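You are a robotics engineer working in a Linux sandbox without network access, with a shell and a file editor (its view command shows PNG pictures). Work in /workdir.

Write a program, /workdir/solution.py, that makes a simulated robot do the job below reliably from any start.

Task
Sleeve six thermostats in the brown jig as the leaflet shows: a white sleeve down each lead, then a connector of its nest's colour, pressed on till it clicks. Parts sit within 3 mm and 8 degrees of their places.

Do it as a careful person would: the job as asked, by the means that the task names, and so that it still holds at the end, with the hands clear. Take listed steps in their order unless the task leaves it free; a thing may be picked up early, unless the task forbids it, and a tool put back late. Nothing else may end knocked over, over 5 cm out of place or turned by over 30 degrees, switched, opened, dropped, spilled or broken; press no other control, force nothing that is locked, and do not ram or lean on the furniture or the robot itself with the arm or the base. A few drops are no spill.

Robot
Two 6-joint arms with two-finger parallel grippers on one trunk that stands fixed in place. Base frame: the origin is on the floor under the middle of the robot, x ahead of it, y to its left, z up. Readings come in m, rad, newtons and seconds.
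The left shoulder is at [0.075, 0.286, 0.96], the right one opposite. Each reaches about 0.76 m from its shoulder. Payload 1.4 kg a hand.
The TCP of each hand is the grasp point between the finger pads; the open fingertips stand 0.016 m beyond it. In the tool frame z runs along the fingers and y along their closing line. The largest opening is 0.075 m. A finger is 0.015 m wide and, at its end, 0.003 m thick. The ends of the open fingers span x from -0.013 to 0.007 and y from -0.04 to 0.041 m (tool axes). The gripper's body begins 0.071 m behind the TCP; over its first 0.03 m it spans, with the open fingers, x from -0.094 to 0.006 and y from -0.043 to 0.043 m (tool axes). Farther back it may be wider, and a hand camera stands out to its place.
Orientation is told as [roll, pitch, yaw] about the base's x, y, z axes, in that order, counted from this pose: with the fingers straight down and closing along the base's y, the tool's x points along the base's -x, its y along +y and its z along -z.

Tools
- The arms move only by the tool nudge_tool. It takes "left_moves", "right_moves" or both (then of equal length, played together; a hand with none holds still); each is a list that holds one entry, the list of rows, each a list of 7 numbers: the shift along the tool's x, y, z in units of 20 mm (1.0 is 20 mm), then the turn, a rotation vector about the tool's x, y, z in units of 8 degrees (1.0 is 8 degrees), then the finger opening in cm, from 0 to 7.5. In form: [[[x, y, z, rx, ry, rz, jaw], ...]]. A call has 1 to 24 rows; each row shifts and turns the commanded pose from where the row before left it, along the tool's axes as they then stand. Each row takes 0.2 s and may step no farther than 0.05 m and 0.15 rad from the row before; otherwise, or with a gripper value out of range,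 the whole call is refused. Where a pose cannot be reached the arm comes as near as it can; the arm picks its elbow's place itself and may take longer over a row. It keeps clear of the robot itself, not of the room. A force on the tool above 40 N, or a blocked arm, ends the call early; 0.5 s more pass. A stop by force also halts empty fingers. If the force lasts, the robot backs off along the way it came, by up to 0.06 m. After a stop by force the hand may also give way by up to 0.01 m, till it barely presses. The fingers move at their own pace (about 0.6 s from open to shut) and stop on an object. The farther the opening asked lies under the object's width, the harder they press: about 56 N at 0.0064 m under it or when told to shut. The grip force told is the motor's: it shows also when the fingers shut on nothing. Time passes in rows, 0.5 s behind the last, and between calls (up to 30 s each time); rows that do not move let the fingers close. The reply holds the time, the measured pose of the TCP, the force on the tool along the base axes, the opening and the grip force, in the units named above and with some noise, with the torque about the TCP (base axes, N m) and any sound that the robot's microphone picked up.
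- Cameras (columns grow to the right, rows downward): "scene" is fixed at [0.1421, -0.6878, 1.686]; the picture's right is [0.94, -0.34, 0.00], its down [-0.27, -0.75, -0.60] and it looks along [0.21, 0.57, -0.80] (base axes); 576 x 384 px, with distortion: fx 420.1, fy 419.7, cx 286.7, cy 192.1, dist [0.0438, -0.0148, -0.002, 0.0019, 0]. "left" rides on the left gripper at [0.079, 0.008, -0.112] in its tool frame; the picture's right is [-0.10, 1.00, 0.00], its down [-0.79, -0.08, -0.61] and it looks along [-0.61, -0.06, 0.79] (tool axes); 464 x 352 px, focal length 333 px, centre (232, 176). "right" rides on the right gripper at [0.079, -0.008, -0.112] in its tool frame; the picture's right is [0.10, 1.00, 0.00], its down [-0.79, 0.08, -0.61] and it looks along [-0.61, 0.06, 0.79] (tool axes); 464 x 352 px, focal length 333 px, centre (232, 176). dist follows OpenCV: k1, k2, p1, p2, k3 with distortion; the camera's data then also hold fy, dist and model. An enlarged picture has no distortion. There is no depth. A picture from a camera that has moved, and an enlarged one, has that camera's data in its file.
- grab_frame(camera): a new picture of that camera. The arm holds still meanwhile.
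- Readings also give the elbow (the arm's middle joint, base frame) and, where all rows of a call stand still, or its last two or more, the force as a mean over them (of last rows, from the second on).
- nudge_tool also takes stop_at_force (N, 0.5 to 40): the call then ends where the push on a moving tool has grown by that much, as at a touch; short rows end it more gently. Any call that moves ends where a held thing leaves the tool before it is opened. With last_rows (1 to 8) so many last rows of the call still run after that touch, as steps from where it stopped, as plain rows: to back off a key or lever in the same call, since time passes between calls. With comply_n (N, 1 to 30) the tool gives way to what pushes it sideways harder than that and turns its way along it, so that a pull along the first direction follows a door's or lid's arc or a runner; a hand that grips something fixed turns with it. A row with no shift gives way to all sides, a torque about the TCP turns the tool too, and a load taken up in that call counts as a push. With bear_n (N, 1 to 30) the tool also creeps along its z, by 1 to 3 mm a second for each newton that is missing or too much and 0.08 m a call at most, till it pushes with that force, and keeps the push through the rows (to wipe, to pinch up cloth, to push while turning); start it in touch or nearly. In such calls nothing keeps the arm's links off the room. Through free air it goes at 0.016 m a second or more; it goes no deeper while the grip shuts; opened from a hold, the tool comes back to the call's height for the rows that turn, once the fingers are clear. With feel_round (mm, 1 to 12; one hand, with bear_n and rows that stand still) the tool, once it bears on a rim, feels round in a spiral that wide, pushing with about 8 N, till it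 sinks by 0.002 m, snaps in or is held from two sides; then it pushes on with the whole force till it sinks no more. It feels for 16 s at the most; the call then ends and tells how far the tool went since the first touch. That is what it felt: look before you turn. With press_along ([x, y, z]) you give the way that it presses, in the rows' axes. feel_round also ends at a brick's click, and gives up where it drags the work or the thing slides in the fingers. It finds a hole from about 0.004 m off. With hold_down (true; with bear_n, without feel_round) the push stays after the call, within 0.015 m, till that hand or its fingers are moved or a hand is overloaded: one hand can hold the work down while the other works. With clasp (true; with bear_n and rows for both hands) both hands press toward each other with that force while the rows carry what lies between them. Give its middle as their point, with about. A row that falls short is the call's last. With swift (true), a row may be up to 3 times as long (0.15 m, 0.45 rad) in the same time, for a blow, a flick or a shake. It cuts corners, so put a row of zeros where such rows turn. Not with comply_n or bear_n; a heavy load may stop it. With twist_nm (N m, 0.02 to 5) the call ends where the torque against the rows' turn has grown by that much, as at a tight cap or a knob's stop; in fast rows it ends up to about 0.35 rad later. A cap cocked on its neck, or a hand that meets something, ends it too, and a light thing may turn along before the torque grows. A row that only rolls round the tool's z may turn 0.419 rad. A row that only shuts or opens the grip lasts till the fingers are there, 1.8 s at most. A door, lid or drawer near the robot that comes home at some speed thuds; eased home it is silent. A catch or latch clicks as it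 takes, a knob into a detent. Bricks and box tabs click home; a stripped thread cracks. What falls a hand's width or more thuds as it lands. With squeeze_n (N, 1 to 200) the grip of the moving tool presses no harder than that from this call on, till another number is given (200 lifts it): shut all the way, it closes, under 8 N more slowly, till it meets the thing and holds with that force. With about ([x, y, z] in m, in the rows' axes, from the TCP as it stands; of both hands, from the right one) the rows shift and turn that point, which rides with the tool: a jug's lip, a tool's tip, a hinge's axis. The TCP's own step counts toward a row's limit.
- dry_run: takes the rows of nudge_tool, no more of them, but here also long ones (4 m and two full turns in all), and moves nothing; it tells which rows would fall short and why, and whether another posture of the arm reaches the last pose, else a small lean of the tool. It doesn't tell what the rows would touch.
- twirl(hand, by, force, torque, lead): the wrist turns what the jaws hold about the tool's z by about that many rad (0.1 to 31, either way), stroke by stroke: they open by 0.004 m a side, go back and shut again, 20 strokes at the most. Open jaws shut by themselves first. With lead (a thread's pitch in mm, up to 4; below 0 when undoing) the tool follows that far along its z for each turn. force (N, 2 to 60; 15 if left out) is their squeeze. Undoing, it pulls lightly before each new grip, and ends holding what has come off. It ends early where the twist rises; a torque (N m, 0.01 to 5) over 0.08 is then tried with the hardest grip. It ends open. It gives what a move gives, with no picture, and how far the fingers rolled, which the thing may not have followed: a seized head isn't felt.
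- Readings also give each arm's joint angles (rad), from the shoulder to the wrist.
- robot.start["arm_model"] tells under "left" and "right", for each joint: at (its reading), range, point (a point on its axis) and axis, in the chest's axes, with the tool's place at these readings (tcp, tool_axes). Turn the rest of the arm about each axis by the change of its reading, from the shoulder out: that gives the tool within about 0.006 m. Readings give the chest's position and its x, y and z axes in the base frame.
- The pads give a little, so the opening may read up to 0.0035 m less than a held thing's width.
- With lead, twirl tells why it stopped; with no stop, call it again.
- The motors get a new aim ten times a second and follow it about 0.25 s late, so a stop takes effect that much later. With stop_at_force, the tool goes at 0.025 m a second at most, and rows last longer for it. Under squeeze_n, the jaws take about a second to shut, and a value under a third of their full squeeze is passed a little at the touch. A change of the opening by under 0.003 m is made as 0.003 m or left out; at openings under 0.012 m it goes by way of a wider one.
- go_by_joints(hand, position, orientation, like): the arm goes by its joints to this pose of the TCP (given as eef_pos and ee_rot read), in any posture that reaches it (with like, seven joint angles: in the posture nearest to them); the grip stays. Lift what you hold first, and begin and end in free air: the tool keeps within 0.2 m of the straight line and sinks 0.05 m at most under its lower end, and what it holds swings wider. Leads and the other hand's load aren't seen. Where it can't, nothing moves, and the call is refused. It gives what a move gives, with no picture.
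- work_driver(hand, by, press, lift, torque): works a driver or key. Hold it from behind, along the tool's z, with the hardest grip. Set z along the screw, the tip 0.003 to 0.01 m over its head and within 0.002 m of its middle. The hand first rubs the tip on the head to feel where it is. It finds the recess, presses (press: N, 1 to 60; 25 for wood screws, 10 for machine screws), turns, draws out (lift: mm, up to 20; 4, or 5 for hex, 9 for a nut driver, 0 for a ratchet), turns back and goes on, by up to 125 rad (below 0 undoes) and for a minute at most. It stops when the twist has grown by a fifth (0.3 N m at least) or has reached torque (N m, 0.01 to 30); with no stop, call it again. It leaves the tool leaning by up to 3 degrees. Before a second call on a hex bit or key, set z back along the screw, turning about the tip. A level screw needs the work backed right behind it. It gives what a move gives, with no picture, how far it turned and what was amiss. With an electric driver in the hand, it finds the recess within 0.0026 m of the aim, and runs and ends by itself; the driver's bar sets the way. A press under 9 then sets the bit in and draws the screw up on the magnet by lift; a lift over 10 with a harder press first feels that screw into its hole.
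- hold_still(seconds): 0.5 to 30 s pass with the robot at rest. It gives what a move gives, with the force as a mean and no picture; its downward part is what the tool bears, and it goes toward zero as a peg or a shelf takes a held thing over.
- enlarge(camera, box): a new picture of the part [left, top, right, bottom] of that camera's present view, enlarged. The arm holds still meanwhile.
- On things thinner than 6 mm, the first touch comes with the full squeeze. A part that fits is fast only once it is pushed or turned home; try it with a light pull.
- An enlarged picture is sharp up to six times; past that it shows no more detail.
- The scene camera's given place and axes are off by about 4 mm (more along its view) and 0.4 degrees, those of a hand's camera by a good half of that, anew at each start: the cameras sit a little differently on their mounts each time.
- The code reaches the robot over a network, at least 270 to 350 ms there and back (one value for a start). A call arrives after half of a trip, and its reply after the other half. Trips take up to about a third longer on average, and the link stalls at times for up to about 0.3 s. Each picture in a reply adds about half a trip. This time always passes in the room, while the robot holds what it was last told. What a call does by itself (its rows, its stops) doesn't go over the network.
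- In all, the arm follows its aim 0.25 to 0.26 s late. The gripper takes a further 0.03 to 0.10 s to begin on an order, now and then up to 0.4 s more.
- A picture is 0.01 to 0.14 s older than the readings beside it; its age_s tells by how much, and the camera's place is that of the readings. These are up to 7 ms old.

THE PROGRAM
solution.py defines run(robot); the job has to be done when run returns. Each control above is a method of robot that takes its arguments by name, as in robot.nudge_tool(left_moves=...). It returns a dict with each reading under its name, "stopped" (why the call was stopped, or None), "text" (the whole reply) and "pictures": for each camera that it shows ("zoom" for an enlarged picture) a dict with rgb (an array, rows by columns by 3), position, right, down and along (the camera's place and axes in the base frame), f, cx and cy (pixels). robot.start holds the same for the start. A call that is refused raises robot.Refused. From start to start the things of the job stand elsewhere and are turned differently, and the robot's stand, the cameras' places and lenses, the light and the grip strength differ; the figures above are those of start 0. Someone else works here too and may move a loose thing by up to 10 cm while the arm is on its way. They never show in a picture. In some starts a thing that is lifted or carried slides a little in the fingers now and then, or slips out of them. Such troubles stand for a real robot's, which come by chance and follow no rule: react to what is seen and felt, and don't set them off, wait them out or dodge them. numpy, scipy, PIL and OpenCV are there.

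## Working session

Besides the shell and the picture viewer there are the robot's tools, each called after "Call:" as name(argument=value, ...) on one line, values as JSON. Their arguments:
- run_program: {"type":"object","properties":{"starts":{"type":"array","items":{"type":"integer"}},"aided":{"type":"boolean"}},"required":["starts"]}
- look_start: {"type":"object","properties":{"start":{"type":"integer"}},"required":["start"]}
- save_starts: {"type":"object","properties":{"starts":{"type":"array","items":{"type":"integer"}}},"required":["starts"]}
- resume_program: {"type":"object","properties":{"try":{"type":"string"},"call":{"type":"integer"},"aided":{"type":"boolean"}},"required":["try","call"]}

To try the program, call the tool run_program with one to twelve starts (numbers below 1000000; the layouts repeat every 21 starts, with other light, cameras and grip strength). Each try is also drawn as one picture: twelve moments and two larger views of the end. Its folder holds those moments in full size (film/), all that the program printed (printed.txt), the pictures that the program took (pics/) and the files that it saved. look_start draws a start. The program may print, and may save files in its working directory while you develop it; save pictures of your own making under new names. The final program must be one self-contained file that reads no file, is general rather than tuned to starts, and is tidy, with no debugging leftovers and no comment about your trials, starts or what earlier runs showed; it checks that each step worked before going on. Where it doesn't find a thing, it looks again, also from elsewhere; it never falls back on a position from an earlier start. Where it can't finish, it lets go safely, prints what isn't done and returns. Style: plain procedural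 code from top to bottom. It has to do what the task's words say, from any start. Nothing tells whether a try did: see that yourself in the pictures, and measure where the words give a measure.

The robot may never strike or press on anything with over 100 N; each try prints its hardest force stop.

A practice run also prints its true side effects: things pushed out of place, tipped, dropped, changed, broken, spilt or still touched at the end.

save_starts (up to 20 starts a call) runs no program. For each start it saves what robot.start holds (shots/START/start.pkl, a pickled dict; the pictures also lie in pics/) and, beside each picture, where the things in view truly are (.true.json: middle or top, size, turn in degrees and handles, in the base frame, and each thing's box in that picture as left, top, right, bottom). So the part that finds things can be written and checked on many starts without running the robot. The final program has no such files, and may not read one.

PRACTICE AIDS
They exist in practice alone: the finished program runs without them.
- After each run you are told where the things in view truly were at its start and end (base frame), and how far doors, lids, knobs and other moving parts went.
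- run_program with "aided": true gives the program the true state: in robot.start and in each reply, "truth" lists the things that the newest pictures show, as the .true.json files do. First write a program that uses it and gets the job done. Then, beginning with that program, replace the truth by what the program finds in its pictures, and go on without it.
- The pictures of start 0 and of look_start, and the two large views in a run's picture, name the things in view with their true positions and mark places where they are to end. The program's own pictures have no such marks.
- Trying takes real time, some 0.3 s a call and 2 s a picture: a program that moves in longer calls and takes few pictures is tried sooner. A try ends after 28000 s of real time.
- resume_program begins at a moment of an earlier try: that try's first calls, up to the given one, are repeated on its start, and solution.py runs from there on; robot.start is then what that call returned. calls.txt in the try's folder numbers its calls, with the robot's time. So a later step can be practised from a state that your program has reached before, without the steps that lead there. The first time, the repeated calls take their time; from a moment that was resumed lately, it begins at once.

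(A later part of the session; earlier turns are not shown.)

```bash
cd /workdir && cat src/62_survey.py
```

```text
# ---------------------------------------------------------------- finding the parts

# The job lies within this part of the jig's frame; to the left of NEIGHBOUR another job's things begin.
WORK_AREA = np.array([(-0.35, -0.53), (0.39, 0.5)])
NEIGHBOUR = 0.43
LYING = turn([0, 90 * DEG, 0])


def loose(*kinds):
    return [part for part in world["parts"] if part["kind"] in kinds and not part.get("held") and "nest" not in part]


def forget(part):
    world["parts"] = [other for other in world["parts"] if other is not part]


def in_work_area(point):
    inside = local(world["jig"], point)[..., :2]
    return np.all((inside > WORK_AREA[0]) & (inside < WORK_AREA[1]), -1)


def behind_something(eye, point):
    """Whether the line of sight to a point passes through the leaflet or the robot's stand."""
    line = point + np.linspace(0.01, 1, 150)[:, None] * (eye - point)
    return any(box_gap(line, *box).min() < 3 * MM for box in world["screens"])


def resting_place(view, pixel, height):
    """Where a thing is that shows at this pixel and is so high over what it lies on."""
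    for level in (HOLDER_TOP, JIG_TOP):
        point = on_level(view, pixel, level + height)
        if support_under(point) == level:
            return point
    return on_level(view, pixel, TABLE + height)


def resting_parts(view, pixel, colour):
    """All the ways in which a part of this colour may rest so that its middle shows at the pixel."""
    yaws = yawed(np.arange(0, 360, 15) * DEG)
    ways = [("connector", CONNECTOR_RADIUS, axes) for axes in yaws[:12] @ LYING] + [("connector", 10 * MM, np.eye(3))]
    if colour == "yellow":
        ways += [("thermostat", 7 * MM, axes) for axes in yaws[:12]]
    return [dict(kind=kind, colour=colour, frame=(resting_place(view, pixel, height) - axes @ MIDDLES[kind], axes))
            for kind, height, axes in ways]


def lead_shows(view, part):
    low, high = (placed(part["frame"], height * UP) for height in (14 * MM, 80 * MM))
    return find_rod(view, low, high, LEAD_RADIUS, 3 * MM, 3 * MM)[2]


def explain(view, pixel, colour, size):
    """The parts that make up a patch of colour of about this size, roughly."""
    guesses = resting_parts(view, pixel, colour)
    patch = cut_patch(view, guesses[0], size + 8 * MM, 1500)
    if patch is None or patch["level"] < 0.2:
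        return []
    weights, found = patch["weights"].copy(), []
    stamps = [paint(patch, guess["kind"], guess["frame"]).astype(np.float32) for guess in guesses]
    anchor = np.clip(project(patch, middle_of(guesses[0])).round(), 0, np.array(weights.shape[::-1]) - 1).astype(int)
    while len(found) < 3 and np.sum(patch["image"] * weights) > (90 if found else 30) * (patch["scale"] * MM) ** 2:
        evidence, options = ((2 * patch["image"] - 1) * weights).astype(np.float32), {}
        for guess, stamp in zip(guesses, stamps):
            gain = cv2.filter2D(evidence, -1, stamp, anchor=tuple(anchor.tolist()), borderType=cv2.BORDER_CONSTANT)
            if gain.max() > options.get(guess["kind"], dict(gain=-1))["gain"]:
                shift = np.array(np.unravel_index(gain.argmax(), gain.shape)[::-1]) - anchor
                height = middle_of(guess)[2] - support_under(middle_of(guess))
                middle = resting_place(patch, project(patch, middle_of(guess)) + shift, height)
                frame = (guess["frame"][0] + middle - middle_of(guess), guess["frame"][1])
                options[guess["kind"]] = dict(guess, frame=frame, gain=gain.max(), match=gain.max() / stamp.sum())
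        part = options["connector"]
        if colour == "yellow":
            # Brass is a much duller yellow than the connectors' plastic.
            tone = np.average(patch["strength"], weights=paint(patch, "connector", part["frame"]) * patch["image"] * weights + 1e-9)
            lead = lead_shows(view, options["thermostat"])
            if tone < (0.58 if lead > 0.6 else 0.45):
                part = dict(options["thermostat"], lead=lead)
            part["tone"] = tone #dbg
        if part["match"] < 0.3:
            break
        found.append(part)
        cover = paint(patch, part["kind"], part["frame"])
        weights *= cv2.dilate(cover, np.ones((3, 3), np.uint8), iterations=int(1.5 * MM * patch["scale"]) + 1) < 0.3
    return [part for part in found if local(world["jig"], middle_of(part))[1] < NEIGHBOUR or part.get("lead", 0) > 0.6]


def parts_in(view, colours=COLOURS):
    """The loose thermostats and connectors that a picture shows."""
    found = []
    for colour in colours:
        free = view["free"].copy()
        for part in world["parts"]:
            if "nest" in part and part.get("colour") == colour:
                blank_out(free, view, middle_of(part) + block((-18, 18), (-18, 18), (-12, 12)))
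        mask = view[colour] * off_dots(dict(view, free=free), colour) > 0.5
        labels, count = ndimage.label(ndimage.binary_dilation(mask, iterations=2))
        for label in range(1, count + 1):
            pixels = np.argwhere((labels == label) & mask)[:, ::-1]
            point = resting_place(view, pixels.mean(0), 6 * MM)
            scale = pixels_per_metre(view, point)
            if (len(pixels) < 10 or not 40 < len(pixels) / (scale * MM) ** 2 < 900 or not in_work_area(point)
                    or not in_picture(view, pixels).all() or behind_something(view["pose"][0], point)):
                continue
            alone = dict(view, free=free * ((labels == label) | (labels == 0)))
            found += explain(alone, pixels.mean(0), colour, norm(pixels - pixels.mean(0)).max() / scale)
    return found


def in_plain_view(view, part):
    corners = project(view, middle_of(part) + block((-22, 22), (-22, 22), (0,)))
    blockers = np.vstack([balls_of(arm, tool_pose(arm)) for arm in arms.values() if arm is not view["arm"]])
    return (in_picture(view, corners).all() and sample(view["free"], corners).min() > 0.5
            and not hidden(view["pose"][0], [middle_of(part)], [part], blockers + [0, 0, 0, 0.02]))


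def update_parts(view):
    """Bring what is known of the loose parts in line with a picture."""
    found = parts_in(view)
    known = loose("thermostat", "connector")
    pairs = [(norm(flat(middle_of(old) - middle_of(new))), i, j) for i, old in enumerate(known) for j, new in enumerate(found)
             if old["colour"] == new["colour"]]
    olds, news = set(range(len(known))), set(range(len(found)))
    for distance, i, j in sorted(pairs):
        if i in olds and j in news and distance < 20 * MM:
            olds.remove(i)
            news.remove(j)
            old, detail = known[i], pixels_per_metre(view, middle_of(known[i]))
            if detail > old["detail"] or (distance > 8 * MM and view["arm"] and in_plain_view(view, old)):
                old.update(found[j], detail=detail, examined=None)
    for i in olds:
        if in_plain_view(view, known[i]):
            log("gone", known[i]["kind"], known[i]["colour"], middle_of(known[i]) * 1000) #dbg
            forget(known[i])
    world["parts"] += [dict(found[j], detail=pixels_per_metre(view, middle_of(found[j]))) for j in news]


def survey():
    """Look over the whole bench with the scene camera, piece by piece."""
    for arm in arms.values():
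        park(arm)
    whole = camera_of(None)
    places = placed(world["jig"], grid(*(np.arange(low, high, 0.03) for low, high in WORK_AREA.T), TABLE - JIG_TOP)).reshape(-1, 3)
    pixels = project(whole, places)
    open_ = in_picture(whole, pixels, 8) & [not behind_something(whole["pose"][0], place) for place in places]
    covers = np.all(abs(pixels[:, None] - pixels) < np.array(whole["rgb"].shape[1::-1]) / 6 - 12, -1)
    while (covers & open_).sum(1).max() > 3:
        best = (covers & open_).sum(1).argmax()
        update_parts(look(None, places[best], 3))
        open_ &= ~covers[best]


def go_and_look(arm, target, spare=(), unlike=(), margin=0.015):
    """Bring a hand's camera over a place and take in what it shows. Returns the picture."""
    arm["jaw"] = max(arm["jaw"], 0.03)
    choice = view_for(arm, target, spare, unlike, margin)
    if choice is None:
        raise Trouble("the %s hand cannot look there" % arm["side"])
    travel(arm, *choice[1])
    view = look(arm)
    locate_camera(view, 2 * DEG if len(arm["sightings"]) > 1 else 4 * DEG if arm["sightings"] else 7 * DEG)
    if arm["sightings"]:
        update_parts(view)
    return view


def reversed_frame(part):
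    foot, axes = part["frame"]
    if part["kind"] == "thermostat":
        return foot, axes @ yawed(np.pi)
    return 2 * middle_of(part) - foot, axes @ turn([0, np.pi, 0])


def pin_shows(view, frame):
    """How much the place of a connector's pin stands out from what lies beside it (0 to 1)."""
    line = placed(frame, np.linspace(22, 24.5, 6)[:, None] * MM * UP)
    side = across_view(view, line[0], frame[1][:, 2])
    left, middle, right = (np.log(sample(view["rgb"], project(view, line[:, None] + np.array(offsets)[:, None] * MM * side)) + 15)
                           for offsets in ((-4, -3.5, -3), (-1, 0, 1), (3, 3.5, 4)))
    return ramp(np.minimum(norm(middle - left), norm(middle - right)).mean(), 0.1, 0.7)


def fit_either_way(views, part, ways, reach=3 * MM):
    """Fit a part both ways round. Returns the better frame, how well it fits, and by how much it is better."""
    fits = [fit_part(views, part, ways, reach)]
    fits.append(fit_part(views, dict(part, frame=reversed_frame(dict(part, frame=fits[0][0]))), ways, 2 * MM))
    scores = [quality + (part["kind"] == "connector") * 0.15 * np.mean([pin_shows(view, frame) for view in views])
              for frame, quality in fits]
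    log("  either", [view["n"] for view in views], part["kind"], np.array([f[1] for f in fits]), np.array(scores)) #dbg
    return *fits[int(scores[1] > scores[0])], abs(scores[1] - scores[0])


def close_up(arm, part, unlike):
    """An enlarged picture of a loose part from above, and the part as it roughly shows there."""
    go_and_look(arm, middle_of(part), [part], unlike)
    if not any(part is other for other in world["parts"]):
        raise Trouble("a %s is no longer where it was" % part["kind"])
    view = look_closely(arm, middle_of(part), 0.1)
    found = [other for other in parts_in(view, [part["colour"]]) if norm(middle_of(other) - middle_of(part)) < 25 * MM]
    if not found:
        part["unseen"] = part.get("unseen", 0) + 1
        if part["unseen"] > 1:
            forget(part)
        raise Trouble("a %s does not show where it should" % part["kind"])
    return view, min(found, key=lambda other: norm(middle_of(other) - middle_of(part)))


def near_a_step(point):
    return any(box_gap(point, frame, low, np.add(high, 0.1 * UP)) < 15 * MM for frame, low, high in world["supports"])


def examine(arm, part):
    """Find exactly how a loose thermostat or connector lies."""
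    view, rough = close_up(arm, part, part.get("sights", [])[-2:] if part.get("fails") else [])
    views, ways = [view], ON_LEVEL
    sights = [unit(middle_of(rough) - view["pose"][0])]
    if rough["kind"] == "connector" and not stands(rough) and near_a_step(middle_of(rough)):
        second, other = close_up(arm, part, sights)
        sights.append(unit(middle_of(other) - second["pose"][0]))
        squares = [np.eye(3) - np.outer(sight, sight) for sight in sights]
        middle = np.linalg.solve(sum(squares), squares[0] @ view["pose"][0] + squares[1] @ second["pose"][0])
        if support_under(middle) == JIG_TOP and middle[2] > TABLE + 9 * MM:
            views = [view, second]
            ways = freedom(5 * MM * np.eye(3), 0.2 * rough["frame"][1].T[:2])
        else:
            level = HOLDER_TOP if middle[2] > TABLE + 15 * MM else TABLE
            middle = on_level(view, project(view, middle_of(rough)), level + CONNECTOR_RADIUS)
        rough["frame"] = (rough["frame"][0] + middle - middle_of(rough), rough["frame"][1])
    frame, quality, _ = fit_either_way(views, rough, ways)
    part.update(kind=rough["kind"], frame=frame, detail=pixels_per_metre(view, frame[0]), sights=sights, unseen=0,
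                examined=arm["side"])
    log("examined", part["kind"], part["colour"], middle_of(part) * 1000, heading(frame[1][:, 0 if stands(part) else 2]) / DEG, frame[1][2, 2], quality) #dbg
    if quality < 0.55:
        raise Trouble("a %s could not be made out" % part["kind"])


def examine_holder(arm, sleeve):
    """Find the holder anew as this hand's camera has it, and with it the sleeves that stand in it."""
    holder = world["holder"]
    go_and_look(arm, holder[0], loose("sleeve"), sleeve.get("sights", []) if sleeve.get("fails") else [])
    view = look_closely(arm, holder[0], 0.24)
    sleeve["sights"] = [unit(holder[0] - view["pose"][0])]
    x, share = fit_level(view, HOLDER_EDGES, np.r_[holder[0][:2], heading(holder[1][:, 0])], HOLDER_TOP, (16, 8, 4, 2, 2))
    log("holder", view["n"], (x[:2] - holder[0][:2]) / MM, share) #dbg
    if share > 0.4:
        holder = level_frame(x, HOLDER_TOP)
    for part in loose("sleeve"):
        if "hole" in part:
            part["frame"] = (placed(holder, part["hole"] - HOLE_DEPTH * UP), holder[1])
    sleeve["examined"] = arm["side"]
```

```bash
cd /workdir && cat src/65_plan.py src/70_handle.py
```

```text
# ---------------------------------------------------------------- choosing poses

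def combinations(*choices):
    return [values.ravel() for values in np.meshgrid(*choices, indexing="ij")]


def pitch_of(axes):
    return np.arctan2(-axes[..., 2, 0], -axes[..., 2, 2])


def strain(arm, p, axes):
    """What it costs to work near the joints' stops; infinite out of reach."""
    room = joint_room(arm, p, axes)
    return np.where(room > 0.06, 3 * np.maximum(0.35 - room, 0), np.inf)


def hidden(eye, points, spare, blockers):
    """Whether parts, boxes or the balls of an arm come between a camera and any of these points."""
    for point in points:
        line = point + np.linspace(0, 1, 50)[4:, None] ** 2 * (eye - point)
        if room_gap(line, spare).min() < 1.5 * MM:
            return True
        if len(blockers) and (rod_gap(blockers[:, :3], eye, point, 0) - blockers[:, 3]).min() < 0.5 * MM:
            return True
    return False


def balls_of(arm, pose):
    middles, radii = arm_balls(arm, pose[0][None], pose[1][None], arm["opening"])
    fingers = finger_balls(arm["opening"])
    return np.vstack([np.c_[middles[0], radii], np.c_[placed(pose, fingers[:, :3]), fingers[:, 3]]])


def viewpoints(arm, target, elevations, distances):
    """Tool poses that have the target in the free half of the camera's picture, with the ways they look."""
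    yaw, elevation, distance = combinations(np.arange(0, 360, 15) * DEG, np.array(elevations) * DEG, distances)
    axes = tool_axes(yaw, 66 * DEG - elevation)
    sight = axes @ arm["mount"][1] @ unit(np.array([0, -0.25, 1]))
    p = target - distance[:, None] * sight - axes @ arm["mount"][0]
    first = posture(arm, *tool_pose(arm))[0]
    cost = strain(arm, p, axes) + 0.25 * norm(posture(arm, p, axes)[0] - first)
    return p, axes, sight, distance, cost


def view_for(arm, target, spare=(), unlike=(), margin=0.015):
    """A pose above all things from which the camera sees a place well, with its cost; None if there is none."""
    p, axes, sight, distance, cost = viewpoints(arm, target, (30, 40, 50, 60, 70), (0.24, 0.28, 0.33, 0.39, 0.46, 0.55))
    cost = cost + 6 * distance + 3 * (1 + sight[:, 2])
    cost[lowest_point(arm, p, axes) < CRUISE - 0.025 + margin] = np.inf
    for other in unlike:
        cost += 20 * np.maximum(sight @ other - np.cos(35 * DEG), 0)
    spots = target + np.array([(0, 0, 0), (9, 9, 0), (9, -9, 0), (-9, 9, 0), (-9, -9, 0)]) * MM
    best = None
    for i in np.argsort(cost)[:min(100, np.isfinite(cost).sum())]:
        if best and cost[i] > best[0]:
            break
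        if min(clearance(arm, p[i], axes[i], 0.075, alone=True))[0] > margin:
            eye = camera_pose(arm, (p[i], axes[i]))[0]
            total = cost[i] + 0.6 * sum(hidden(eye, [spot], spare, []) for spot in spots)
            if not best or total < best[0]:
                best = (total, (p[i], axes[i]))
    return best


def watch_poses(watcher, arm, poses, spots, spare, elevation):
    """Poses from which the other hand sees some spots from the side while this hand goes through poses; the best first."""
    target = spots.mean(0)
    p, axes, sight, distance, cost = viewpoints(watcher, target, (5, 12, 20, 30, 40, 50), (0.2, 0.25, 0.3, 0.36, 0.43, 0.5))
    apart = abs(unit(flat(sight)) @ across_view(dict(pose=camera_pose(arm, poses[0])), target))
    cost = cost + 3 * distance + 4 * (1 - apart) + 4 * abs(sight[:, 2] + np.sin(elevation)) + np.where(apart > 0.6, 0, np.inf)
    some = np.argsort(cost)[:min(400, np.isfinite(cost).sum())]
    if len(some):
        gaps = [arms_gap(watcher, p[some], axes[some], watcher["jaw"], arm, pose) - 0.012 for pose in poses]
        some = some[np.min(gaps + list(clearance(watcher, p[some], axes[some], watcher["jaw"], alone=True)), 0) > 0.015]
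    for i in some:
        if clear_sight(camera_pose(watcher, (p[i], axes[i]))[0], spots, spare, balls_of(arm, poses[0])):
            yield p[i], axes[i]


def clear_sight(eye, spots, spare, blockers):
    return not hidden(eye, spots, spare, blockers) and not (spots[:, 2].min() > TABLE + 0.05 and in_line(eye, spots[0], spare))


def in_line(eye, tip, spare):
    """Whether another upright part stands so nearly in line with a lead that it could be taken for it."""
    side = unit(np.cross(UP, tip - eye))
    return any(abs((part["frame"][0] - tip) @ side) < 10 * MM and norm(flat(part["frame"][0] - tip)) < 0.12
               for part in world["parts"] if stands(part) and not part.get("held") and not any(part is s for s in spare))


def stands(part):
    return part["frame"][1][2, 2] > 0.7


def support_under(point):
    """Height of what a thing at this place lies on."""
    for frame, low, high in world["supports"]:
        if np.all(local(frame, point)[:2] > low[:2]) and np.all(local(frame, point)[:2] < high[:2]):
            return frame[0][2]
    return TABLE


def tip_depth(axes):
    """How far the lowest corner of the fingertips is under the TCP."""
    return -(axes[..., 2, :] @ (np.array([(-6, 0, 16), (7, 0, 16)]) * MM).T).min(-1)


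def grasps(part, exact):
    """Tool poses in which the fingers lie round a part, what speaks against each, and how wide the part is for them.

    exact asks for those in which the part can be fitted; the others only do to move it about.
    """
    foot, axis, kind = part["frame"][0], part["frame"][1][:, 2], part["kind"]
    width = 2 * dict(thermostat=LEAD_RADIUS, sleeve=SLEEVE_RADIUS, connector=CONNECTOR_RADIUS)[kind]
    if stands(part):
        heights = dict(thermostat=(32, 45, 60, 75, 86), sleeve=(38, 46, 54), connector=(17,))[kind]
        height, yaw, pitch = combinations(np.array(heights) * MM, np.arange(0, 360, 10) * DEG, np.arange(-20, 86, 7.5) * DEG)
        axes = turn(np.cross(UP, axis)) @ tool_axes(yaw, pitch)
        cost = 25 * (height - height.min()) + 1.5 * abs(pitch - 22 * DEG)
        foot_shows = np.arctan2(0.079 - height * np.sin(pitch), 0.112 + height * np.cos(pitch)) > 15 * DEG
        cost[~foot_shows] += {"thermostat": np.inf if exact else 1}.get(kind, 0)
        return foot + height[:, None] * axis, axes, cost, np.full(len(cost), width)
    places = dict(thermostat=(35, 55, 72), sleeve=(40, 52), connector=(15.5, 12))[kind]
    place, way, pitch = combinations(np.array(places) * MM, (0, np.pi), np.arange(-40, 61, 2.5) * DEG)
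    cost = (100 * abs(place - place[0]) if kind == "connector" else 0) + abs(pitch + 15 * DEG)
    spot, width = foot + place[:, None] * axis, np.full(len(cost), width)
    if kind == "connector" and not exact:
        aside, end_way, end_pitch = combinations(np.array([-3, 0, 3]) * MM, (np.pi / 2, -np.pi / 2), np.arange(-20, 41, 10) * DEG)
        spot = np.vstack([spot, foot + 13 * MM * axis + aside[:, None] * unit(np.cross(UP, axis))])
        way, pitch = np.r_[way, end_way], np.r_[pitch, end_pitch]
        cost, width = np.r_[cost, 2.5 + 150 * abs(aside) + abs(end_pitch)], np.r_[width, np.full(len(aside), CONNECTOR_LENGTH)]
    axes = tool_axes(heading(axis) + way, pitch)
    p = spot - 13 * MM * axes[..., 2]
    p[:, 2] = np.maximum(support_under(middle_of(part)) + 0.5 * MM, spot[:, 2] - 4 * MM) + tip_depth(axes)
    return p, axes, cost, width


def grips_for(part, exact):
    p, axes, cost, width = grasps(part, exact)
    inverse = axes.transpose(0, 2, 1)
    return (dot((part["frame"][0] - p)[:, None], inverse), inverse @ part["frame"][1]), cost, width


def crowding(arm, p, axes, opening, spare, lifts):
    """What it costs to have the hand near things in this pose and above it; infinite if it is too near."""
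    lifts = np.array(lifts) * MM
    near, far = clearance(arm, p + lifts[:, None] * UP, np.array([axes] * len(lifts)), opening, spare, alone=True)
    if near.min() < 1.2 * MM or far.min() < 4 * MM:
        return np.inf
    return 0.25 * max(5 - near[1:].min() / MM, 0) + 0.12 * max(15 - far.min() / MM, 0)


def goal_strain(arm, grips, goals, rise):
    """What it costs to bring a part down to each goal (columns) with each grip (rows)."""
    p, axes = tool_for(goals, (grips[0][:, None], grips[1][:, None]))
    return goals[2] + strain(arm, p, axes) + strain(arm, p + rise * UP, axes)


def choose_move(part, goals, rise, exact=True, sides=SIDES):
    """The best way to bring a part to one of the goals (origins, axes, costs), coming down to it by rise.

    Returns the arm, how it has the part, how wide it opens for it, and the goal's number; or None.
    """
    held, options = part.get("held"), []
    grips, cost, width = ((part["grip"][0][None], part["grip"][1][None]), [0], [9 * MM]) if held else grips_for(part, exact)
    p, axes = tool_for(part["frame"], grips)
    for side in [held] if held else sides:
        start = np.zeros(1) if held else cost + strain(arms[side], p, axes) + strain(arms[side], p + 0.025 * UP, axes)
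        some = np.argsort(start)[:min(np.isfinite(start).sum(), max(200, 60000 // len(goals[2])))]
        total = start[some, None] + goal_strain(arms[side], (grips[0][some], grips[1][some]), goals, rise)
        options += [(total[i, j], side, some[i], j) for i, j in np.argwhere(np.isfinite(total))]
    options.sort()
    best, takes, checks = (np.inf, None), {}, 0
    for total, side, i, j in options:
        if total >= best[0] or checks > (250 if best[1] else 1200):
            break
        arm, grip = dict(arms[side], load=None), (grips[0][i], grips[1][i])
        if (side, i) not in takes:
            checks += 1
            slacks = ((0.02, 0), (0.014, 1)) if stands(part) else ((0.011, 0), (0.005, 0.7))
            takes[side, i] = (0, 0) if held else min(
                (crowding(arm, p[i], axes[i], width[i] + slack, [part], (2, 6, 25, 55, 90)) + extra, width[i] + slack)
                for slack, extra in slacks)
        if total + takes[side, i][0] < best[0]:
            checks += 1
            there = tool_for((goals[0][j], goals[1][j]), grip)
            total += takes[side, i][0] + crowding(arm, *there, max(width[i] + 0.009, 0.016), [part], (2, 6, 30, 60, 90))
            if total < best[0]:
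                best = (total, dict(arm=arms[side], grip=grip, opening=takes[side, i][1], width=width[i], cost=total,
                                    goal=j, frame=(goals[0][j], goals[1][j])))
    return best[1]


def nest_frame(nest):
    """Where a thermostat is to sit: its screw toward the end of the jig that the leaflet shows it facing."""
    return placed(world["jig"], (0, NEST_Y[nest], NEST_FLOOR - JIG_TOP)), world["jig"][1] @ yawed(-90 * DEG)


def lead_tip(nest):
    return nest_frame(nest)[0] + LEAD_TOP * UP


def fitted_frame(kind, nest):
    foot, axes = nest_frame(nest)
    return foot + dict(thermostat=0, sleeve=SLEEVE_FOOT, connector=LEAD_TOP - CONNECTOR_DEPTH)[kind] * UP, axes


def fitting_goals(part, nests, costs=None):
    """The frames in which a part may be let go at these nests, as choose_move takes them; how high it has to come in over
    them; and the nest of each."""
    kind = part["kind"]
    nest, yaw = combinations(nests, [0] if kind == "thermostat" else np.arange(0, 360, 7.5) * DEG)
    feet = np.array([fitted_frame(kind, i)[0] for i in nest])
    if kind == "sleeve":
        feet[:, 2] += 3 * MM if "hole" in part else 50 * MM
    rise = 15 * MM + (0 if kind == "thermostat" else lead_tip(0)[2] - feet[0, 2])
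    return (feet, nest_frame(0)[1] @ yawed(yaw), np.zeros(len(nest)) if costs is None else costs[nest]), rise, nest


def when_jig_is_full(function, *arguments):
    """What a function gives if all thermostats stand in the jig with their sleeves and connectors."""
    parts = world["parts"]
    world["parts"] = loose("connector") + [dict(kind=kind, frame=fitted_frame(kind, nest), nest=nest)
                                           for nest in range(6) for kind in ("thermostat", "sleeve")]
    try:
        return function(*arguments)
    finally:
        world["parts"] = parts


def onward_cost(part, frames, nests):
    """For level frames on the bench, about what it would cost to fit the part from there."""
    example = dict(part, frame=(frames[0][0], frames[1][0]))
    grips, cost, _ = grips_for(example, True)
    some = np.flatnonzero(np.isfinite(cost))[::11 if stands(example) else 2]
    grips, cost = (grips[0][some], grips[1][some]), cost[some]
    p, axes = tool_for(frames, (grips[0][:, None], grips[1][:, None]))
    goals, rise, _ = fitting_goals(part, nests)
    best, each = np.full(len(frames[0]), 12.0), np.arange(len(frames[0]))
    for arm in arms.values():
        total = (cost + goal_strain(arm, grips, goals, rise).min(1))[:, None] + strain(arm, p, axes)
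        i = total.argmin(0)
        far = clearance(dict(arm, load=None), p[i, each], axes[i, each], 0.02, [part], True)[1]
        best = np.minimum(best, total[i, each] + 6 * ramp(-far, -0.03, 0))
    return best


def bench_goals(part, nests):
    """Free places on the bench to which a part may be moved, with what it would cost to fit it from there."""
    kind = part["kind"]
    xs = np.r_[np.arange(-0.22, -0.06, 0.035), 0.07, 0.105]
    spots = placed(world["jig"], grid(xs, np.arange(-0.16, 0.3, 0.045), TABLE - JIG_TOP)).reshape(-1, 3)
    others = np.array([middle_of(other) for other in world["parts"] if other is not part and not other.get("held")] + [UP])
    room = np.minimum(norm(flat(spots[:, None] - others)).min(1) - 15 * MM,
                      np.min([box_gap(spots + height * UP, *box) for box in world["boxes"] for height in (0.01, 0.06)], 0))
    needed = 50 * MM if kind == "sleeve" else 30 * MM
    spots, room = spots[room > needed], room[room > needed]
    if not len(spots):
        raise Trouble("there is no free place on the bench")
    i, yaw = combinations(np.arange(len(spots)), np.arange(0, 360, 30) * DEG)
    axes = yawed(yaw) if kind == "thermostat" else yawed(yaw) @ LYING
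    feet = spots[i] if kind == "thermostat" else spots[i] + CONNECTOR_RADIUS * UP - axes @ MIDDLES[kind]
    if kind == "thermostat":
        onward = onward_cost(part, (feet, axes), nests)
    else:
        onward = when_jig_is_full(onward_cost, part, (feet, axes), nests)
    return feet, axes, 1.5 * onward + 30 * np.maximum(0.06 - room[i], 0) + norm(spots[i] - middle_of(part))


# ---------------------------------------------------------------- handling

RODS = dict(thermostat=[((0, 0, 9), (0, 0, 93), 1.3), ((-11, 4.5, 4.5), (11, 4.5, 4.5), 4.5), ((-11, -4.5, 4.5), (11, -4.5, 4.5), 4.5)],
            sleeve=[((0, 0, 2), (0, 0, 64), 2.5)],
            connector=[((0, 0, 3.5), (0, 0, 16), 4.5), ((0, 0, 16), (0, 0, 24), 2.2)])


def rods_of(part):
    return [(*placed(part["frame"], np.array([a, b]) * MM), radius * MM) for a, b, radius in RODS[part["kind"]]]


def grip_of(tool, frame):
    """A part's frame as the tool has it."""
    return local(tool, frame[0]), tool[1].T @ frame[1]


def tool_for(frame, grip):
    axes = frame[1] @ np.swapaxes(grip[1], -1, -2)
    return frame[0] - dot(axes, grip[0][..., None, :]), axes


def carried(tool, grip):
    return placed(tool, grip[0]), tool[1] @ grip[1]


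def note_grip(arm, part, tool):
    part["held"], part["grip"] = arm["side"], grip_of(tool, part["frame"])
    arm["load"] = np.array([(*point, radius) for a, b, radius in rods_of(dict(part, frame=part["grip"]))
                            for point in np.linspace(a, b, int(norm(b - a) / (4 * MM)) + 2)])


def settle(arm, p, axes, within=0.5 * MM, about=None, tries=6):
    """Bring the hand exactly to a nearby pose, against the friction of the joints."""
    about = p if about is None else about
    for _ in range(tries):
        here = tool_pose(arm)
        spin = turn_of(axes @ here[1].T)
        point = placed(here, local((p, axes), about))
        if norm(about - point) < within and norm(spin) < 0.7 * DEG:
            return True
        gain = 0.9 if norm(about - point) > 3 * MM else 0.6
        if step(arm, gain * (about - point), gain * spin * (norm(spin) > 0.5 * DEG), point, rest=1)["stopped"]:
            raise Trouble("the %s hand met something" % arm["side"])
    return False


def lower(arm, point, goal, drop, pace=1.5 * MM):
    """Lower the hand by drop, keeping a point of it over the goal. Tells whether it came to bear on something."""
    first, lag = placed(tool_pose(arm), point)[2], np.inf
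    for _ in range(int(drop / pace) + 8):
        here = placed(tool_pose(arm), point)
        if first - here[2] > drop - 0.4 * MM:
            return False
        down = min(pace, max(drop - first + here[2], 1 * MM))
        if step(arm, 0.5 * flat(goal - here) - down * UP, rest=1)["stopped"]:
            return True
        behind = arm["reading"][0][2] - arm["aim"][0][2]
        log("   lower", (placed(tool_pose(arm), point) - goal) / MM, behind / MM, arm["force"]) #dbg
        if behind > max(lag, 0.5 * MM) + 3 * MM:
            return True
        lag = min(lag, behind)
    return True


def ease_off(arm):
    """Take most of the push out of a hand that bears on something."""
    step(arm, arm["reading"][0] - arm["aim"][0], rest=1)


def wiggle(arm, about, radius, twist):
    """Stir the commanded pose round in a spiral that opens and closes again."""
    p, axes = arm["aim"]
    lever = tool_pose(arm)[0] - about
    poses = []
    for i in range(1, 23):
        size = min(i / 8, 1, (22 - i) / 6)
        spin = yawed(size * twist * np.sin(i * 0.6))
        poses.append((p + size * radius * yawed(i * 0.95)[:, 0] + spin @ lever - lever, spin @ axes))
    return play(arm, poses, 1)


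def line_up(arm, part, grip, above):
    """Look at a part from just before the grasp and bring the fingers exactly round it."""
    kind = part["kind"]
    for _ in range(3):
        before = middle_of(part)
        shows = in_picture(camera_of(arm), project(camera_of(arm), before), 25)
        if kind != "sleeve" and shows and (kind == "connector" or stands(part)):
            view = look_closely(arm, before, 0.075)
            frame, quality, margin = fit_either_way([view], part, ON_LEVEL, 5 * MM)
            along = 0 if stands(part) else 2
            if frame[1][:, along] @ part["frame"][1][:, along] < 0 and not (kind == "connector" and stands(part)):
                frame = frame if margin > 0.03 else reversed_frame(dict(part, frame=frame))
            turned = frame[1][:, along] @ part["frame"][1][:, along] < np.cos(20 * DEG)
        else:
            spot, axis = placed(part["frame"], local(part["frame"], tool_for(part["frame"], grip)[0])[2] * UP), part["frame"][1][:, 2]
            view = look_closely(arm, spot, 0.07)
            radius = SLEEVE_RADIUS if kind == "sleeve" else LEAD_RADIUS
            low, high, quality = find_rod(view, spot - 20 * MM * axis, spot, radius, 7 * MM, 2 * MM)
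            frame, turned = (part["frame"][0] + high * across_view(view, spot, axis), part["frame"][1]), False
        log("  line up", view["n"], (middle_of(dict(part, frame=frame)) - before) / MM, quality) #dbg
        if quality < 0.5:
            raise Trouble("the %s is not between the fingers" % kind)
        part["frame"] = frame
        if turned:
            raise Trouble("the %s lies otherwise than was thought" % kind)
        p, axes = tool_for(frame, grip)
        off = norm(flat(p - tool_pose(arm)[0]))
        settle(arm, p + above * UP, axes, 0.8 * MM, tries=3)
        if off < 3.5 * MM:
            return


def take(part, move):
    """Grasp a part and lift it a little."""
    arm, grip, kind = move["arm"], move["grip"], part["kind"]
    arm["jaw"] = move["opening"]
    p, axes = tool_for(part["frame"], grip)
    travel(arm, p + (0 if stands(part) else 14 * MM) * UP, axes)
    line_up(arm, part, grip, 0 if stands(part) else 4 * MM)
    if not stands(part):
        p, axes = tool_for(part["frame"], grip)
        floor = support_under(middle_of(part)) + tip_depth(axes)
        if lower(arm, np.zeros(3), p, tool_pose(arm)[0][2] - (p[2] if p[2] > floor + 2 * MM else floor - 5 * MM)):
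            # What the fingertips have touched tells the true height of the part.
            shift = (tool_pose(arm)[0][2] + 1 * MM - floor) * UP
            log("  touch", shift[2] / MM) #dbg
            part["frame"] = (part["frame"][0] + shift, part["frame"][1])
            ease_off(arm)
            line_up(arm, part, grip, 0.5 * MM)
    set_jaw(arm, 0)
    log("shut", kind, arm["opening"] / MM) #dbg
    if not max(move["width"] - 3.5 * MM, 0.35 * MM) < arm["opening"] < move["width"] + 1.5 * MM:
        set_jaw(arm, move["opening"])
        raise Trouble("the fingers did not close on the %s" % kind)
    arm["width"] = arm["opening"]
    if kind != "sleeve" and in_picture(camera_of(arm), project(camera_of(arm), middle_of(part)), 25):
        frame, quality = fit_part([look_closely(arm, middle_of(part), 0.07)], dict(part, held=True), ON_LEVEL)
        part["frame"] = frame if quality > 0.6 else part["frame"]
    note_grip(arm, part, tool_pose(arm))
    step(arm, 0.025 * UP, pace=0.004)


def let_go(arm, part, frame):
    """Open the fingers, and rise till they are over the part."""
    arm["load"] = None
    set_jaw(arm, max(arm["width"] + 0.01, 0.016))
    part.update(held=None, frame=frame, examined=None, detail=0)
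    part.pop("hole", None)
    top = max(end[2] for rod in rods_of(part) for end in rod[:2]) + 12 * MM
    above = raised(arm, tool_pose(arm), top + min(lowest_point(arm, *tool_pose(arm))[0] - tool_pose(arm)[0][2] + 0.02, 0))
    if above is not None and way_is_free(arm, tool_pose(arm), straight(tool_pose(arm), above, 0.015), ()):
        follow(arm, straight(tool_pose(arm), above, 0.015), 10 * MM)


def set_down(arm, part, frame):
    """Put a held part on the bench in this frame."""
    p, axes = tool_for(frame, part["grip"])
    travel(arm, p + 10 * MM * UP, axes)
    settle(arm, p + 5 * MM * UP, axes, 1.5 * MM, tries=3)
    if lower(arm, part["grip"][0], frame[0], 14 * MM, 2 * MM):
        ease_off(arm)
    let_go(arm, part, frame)
```

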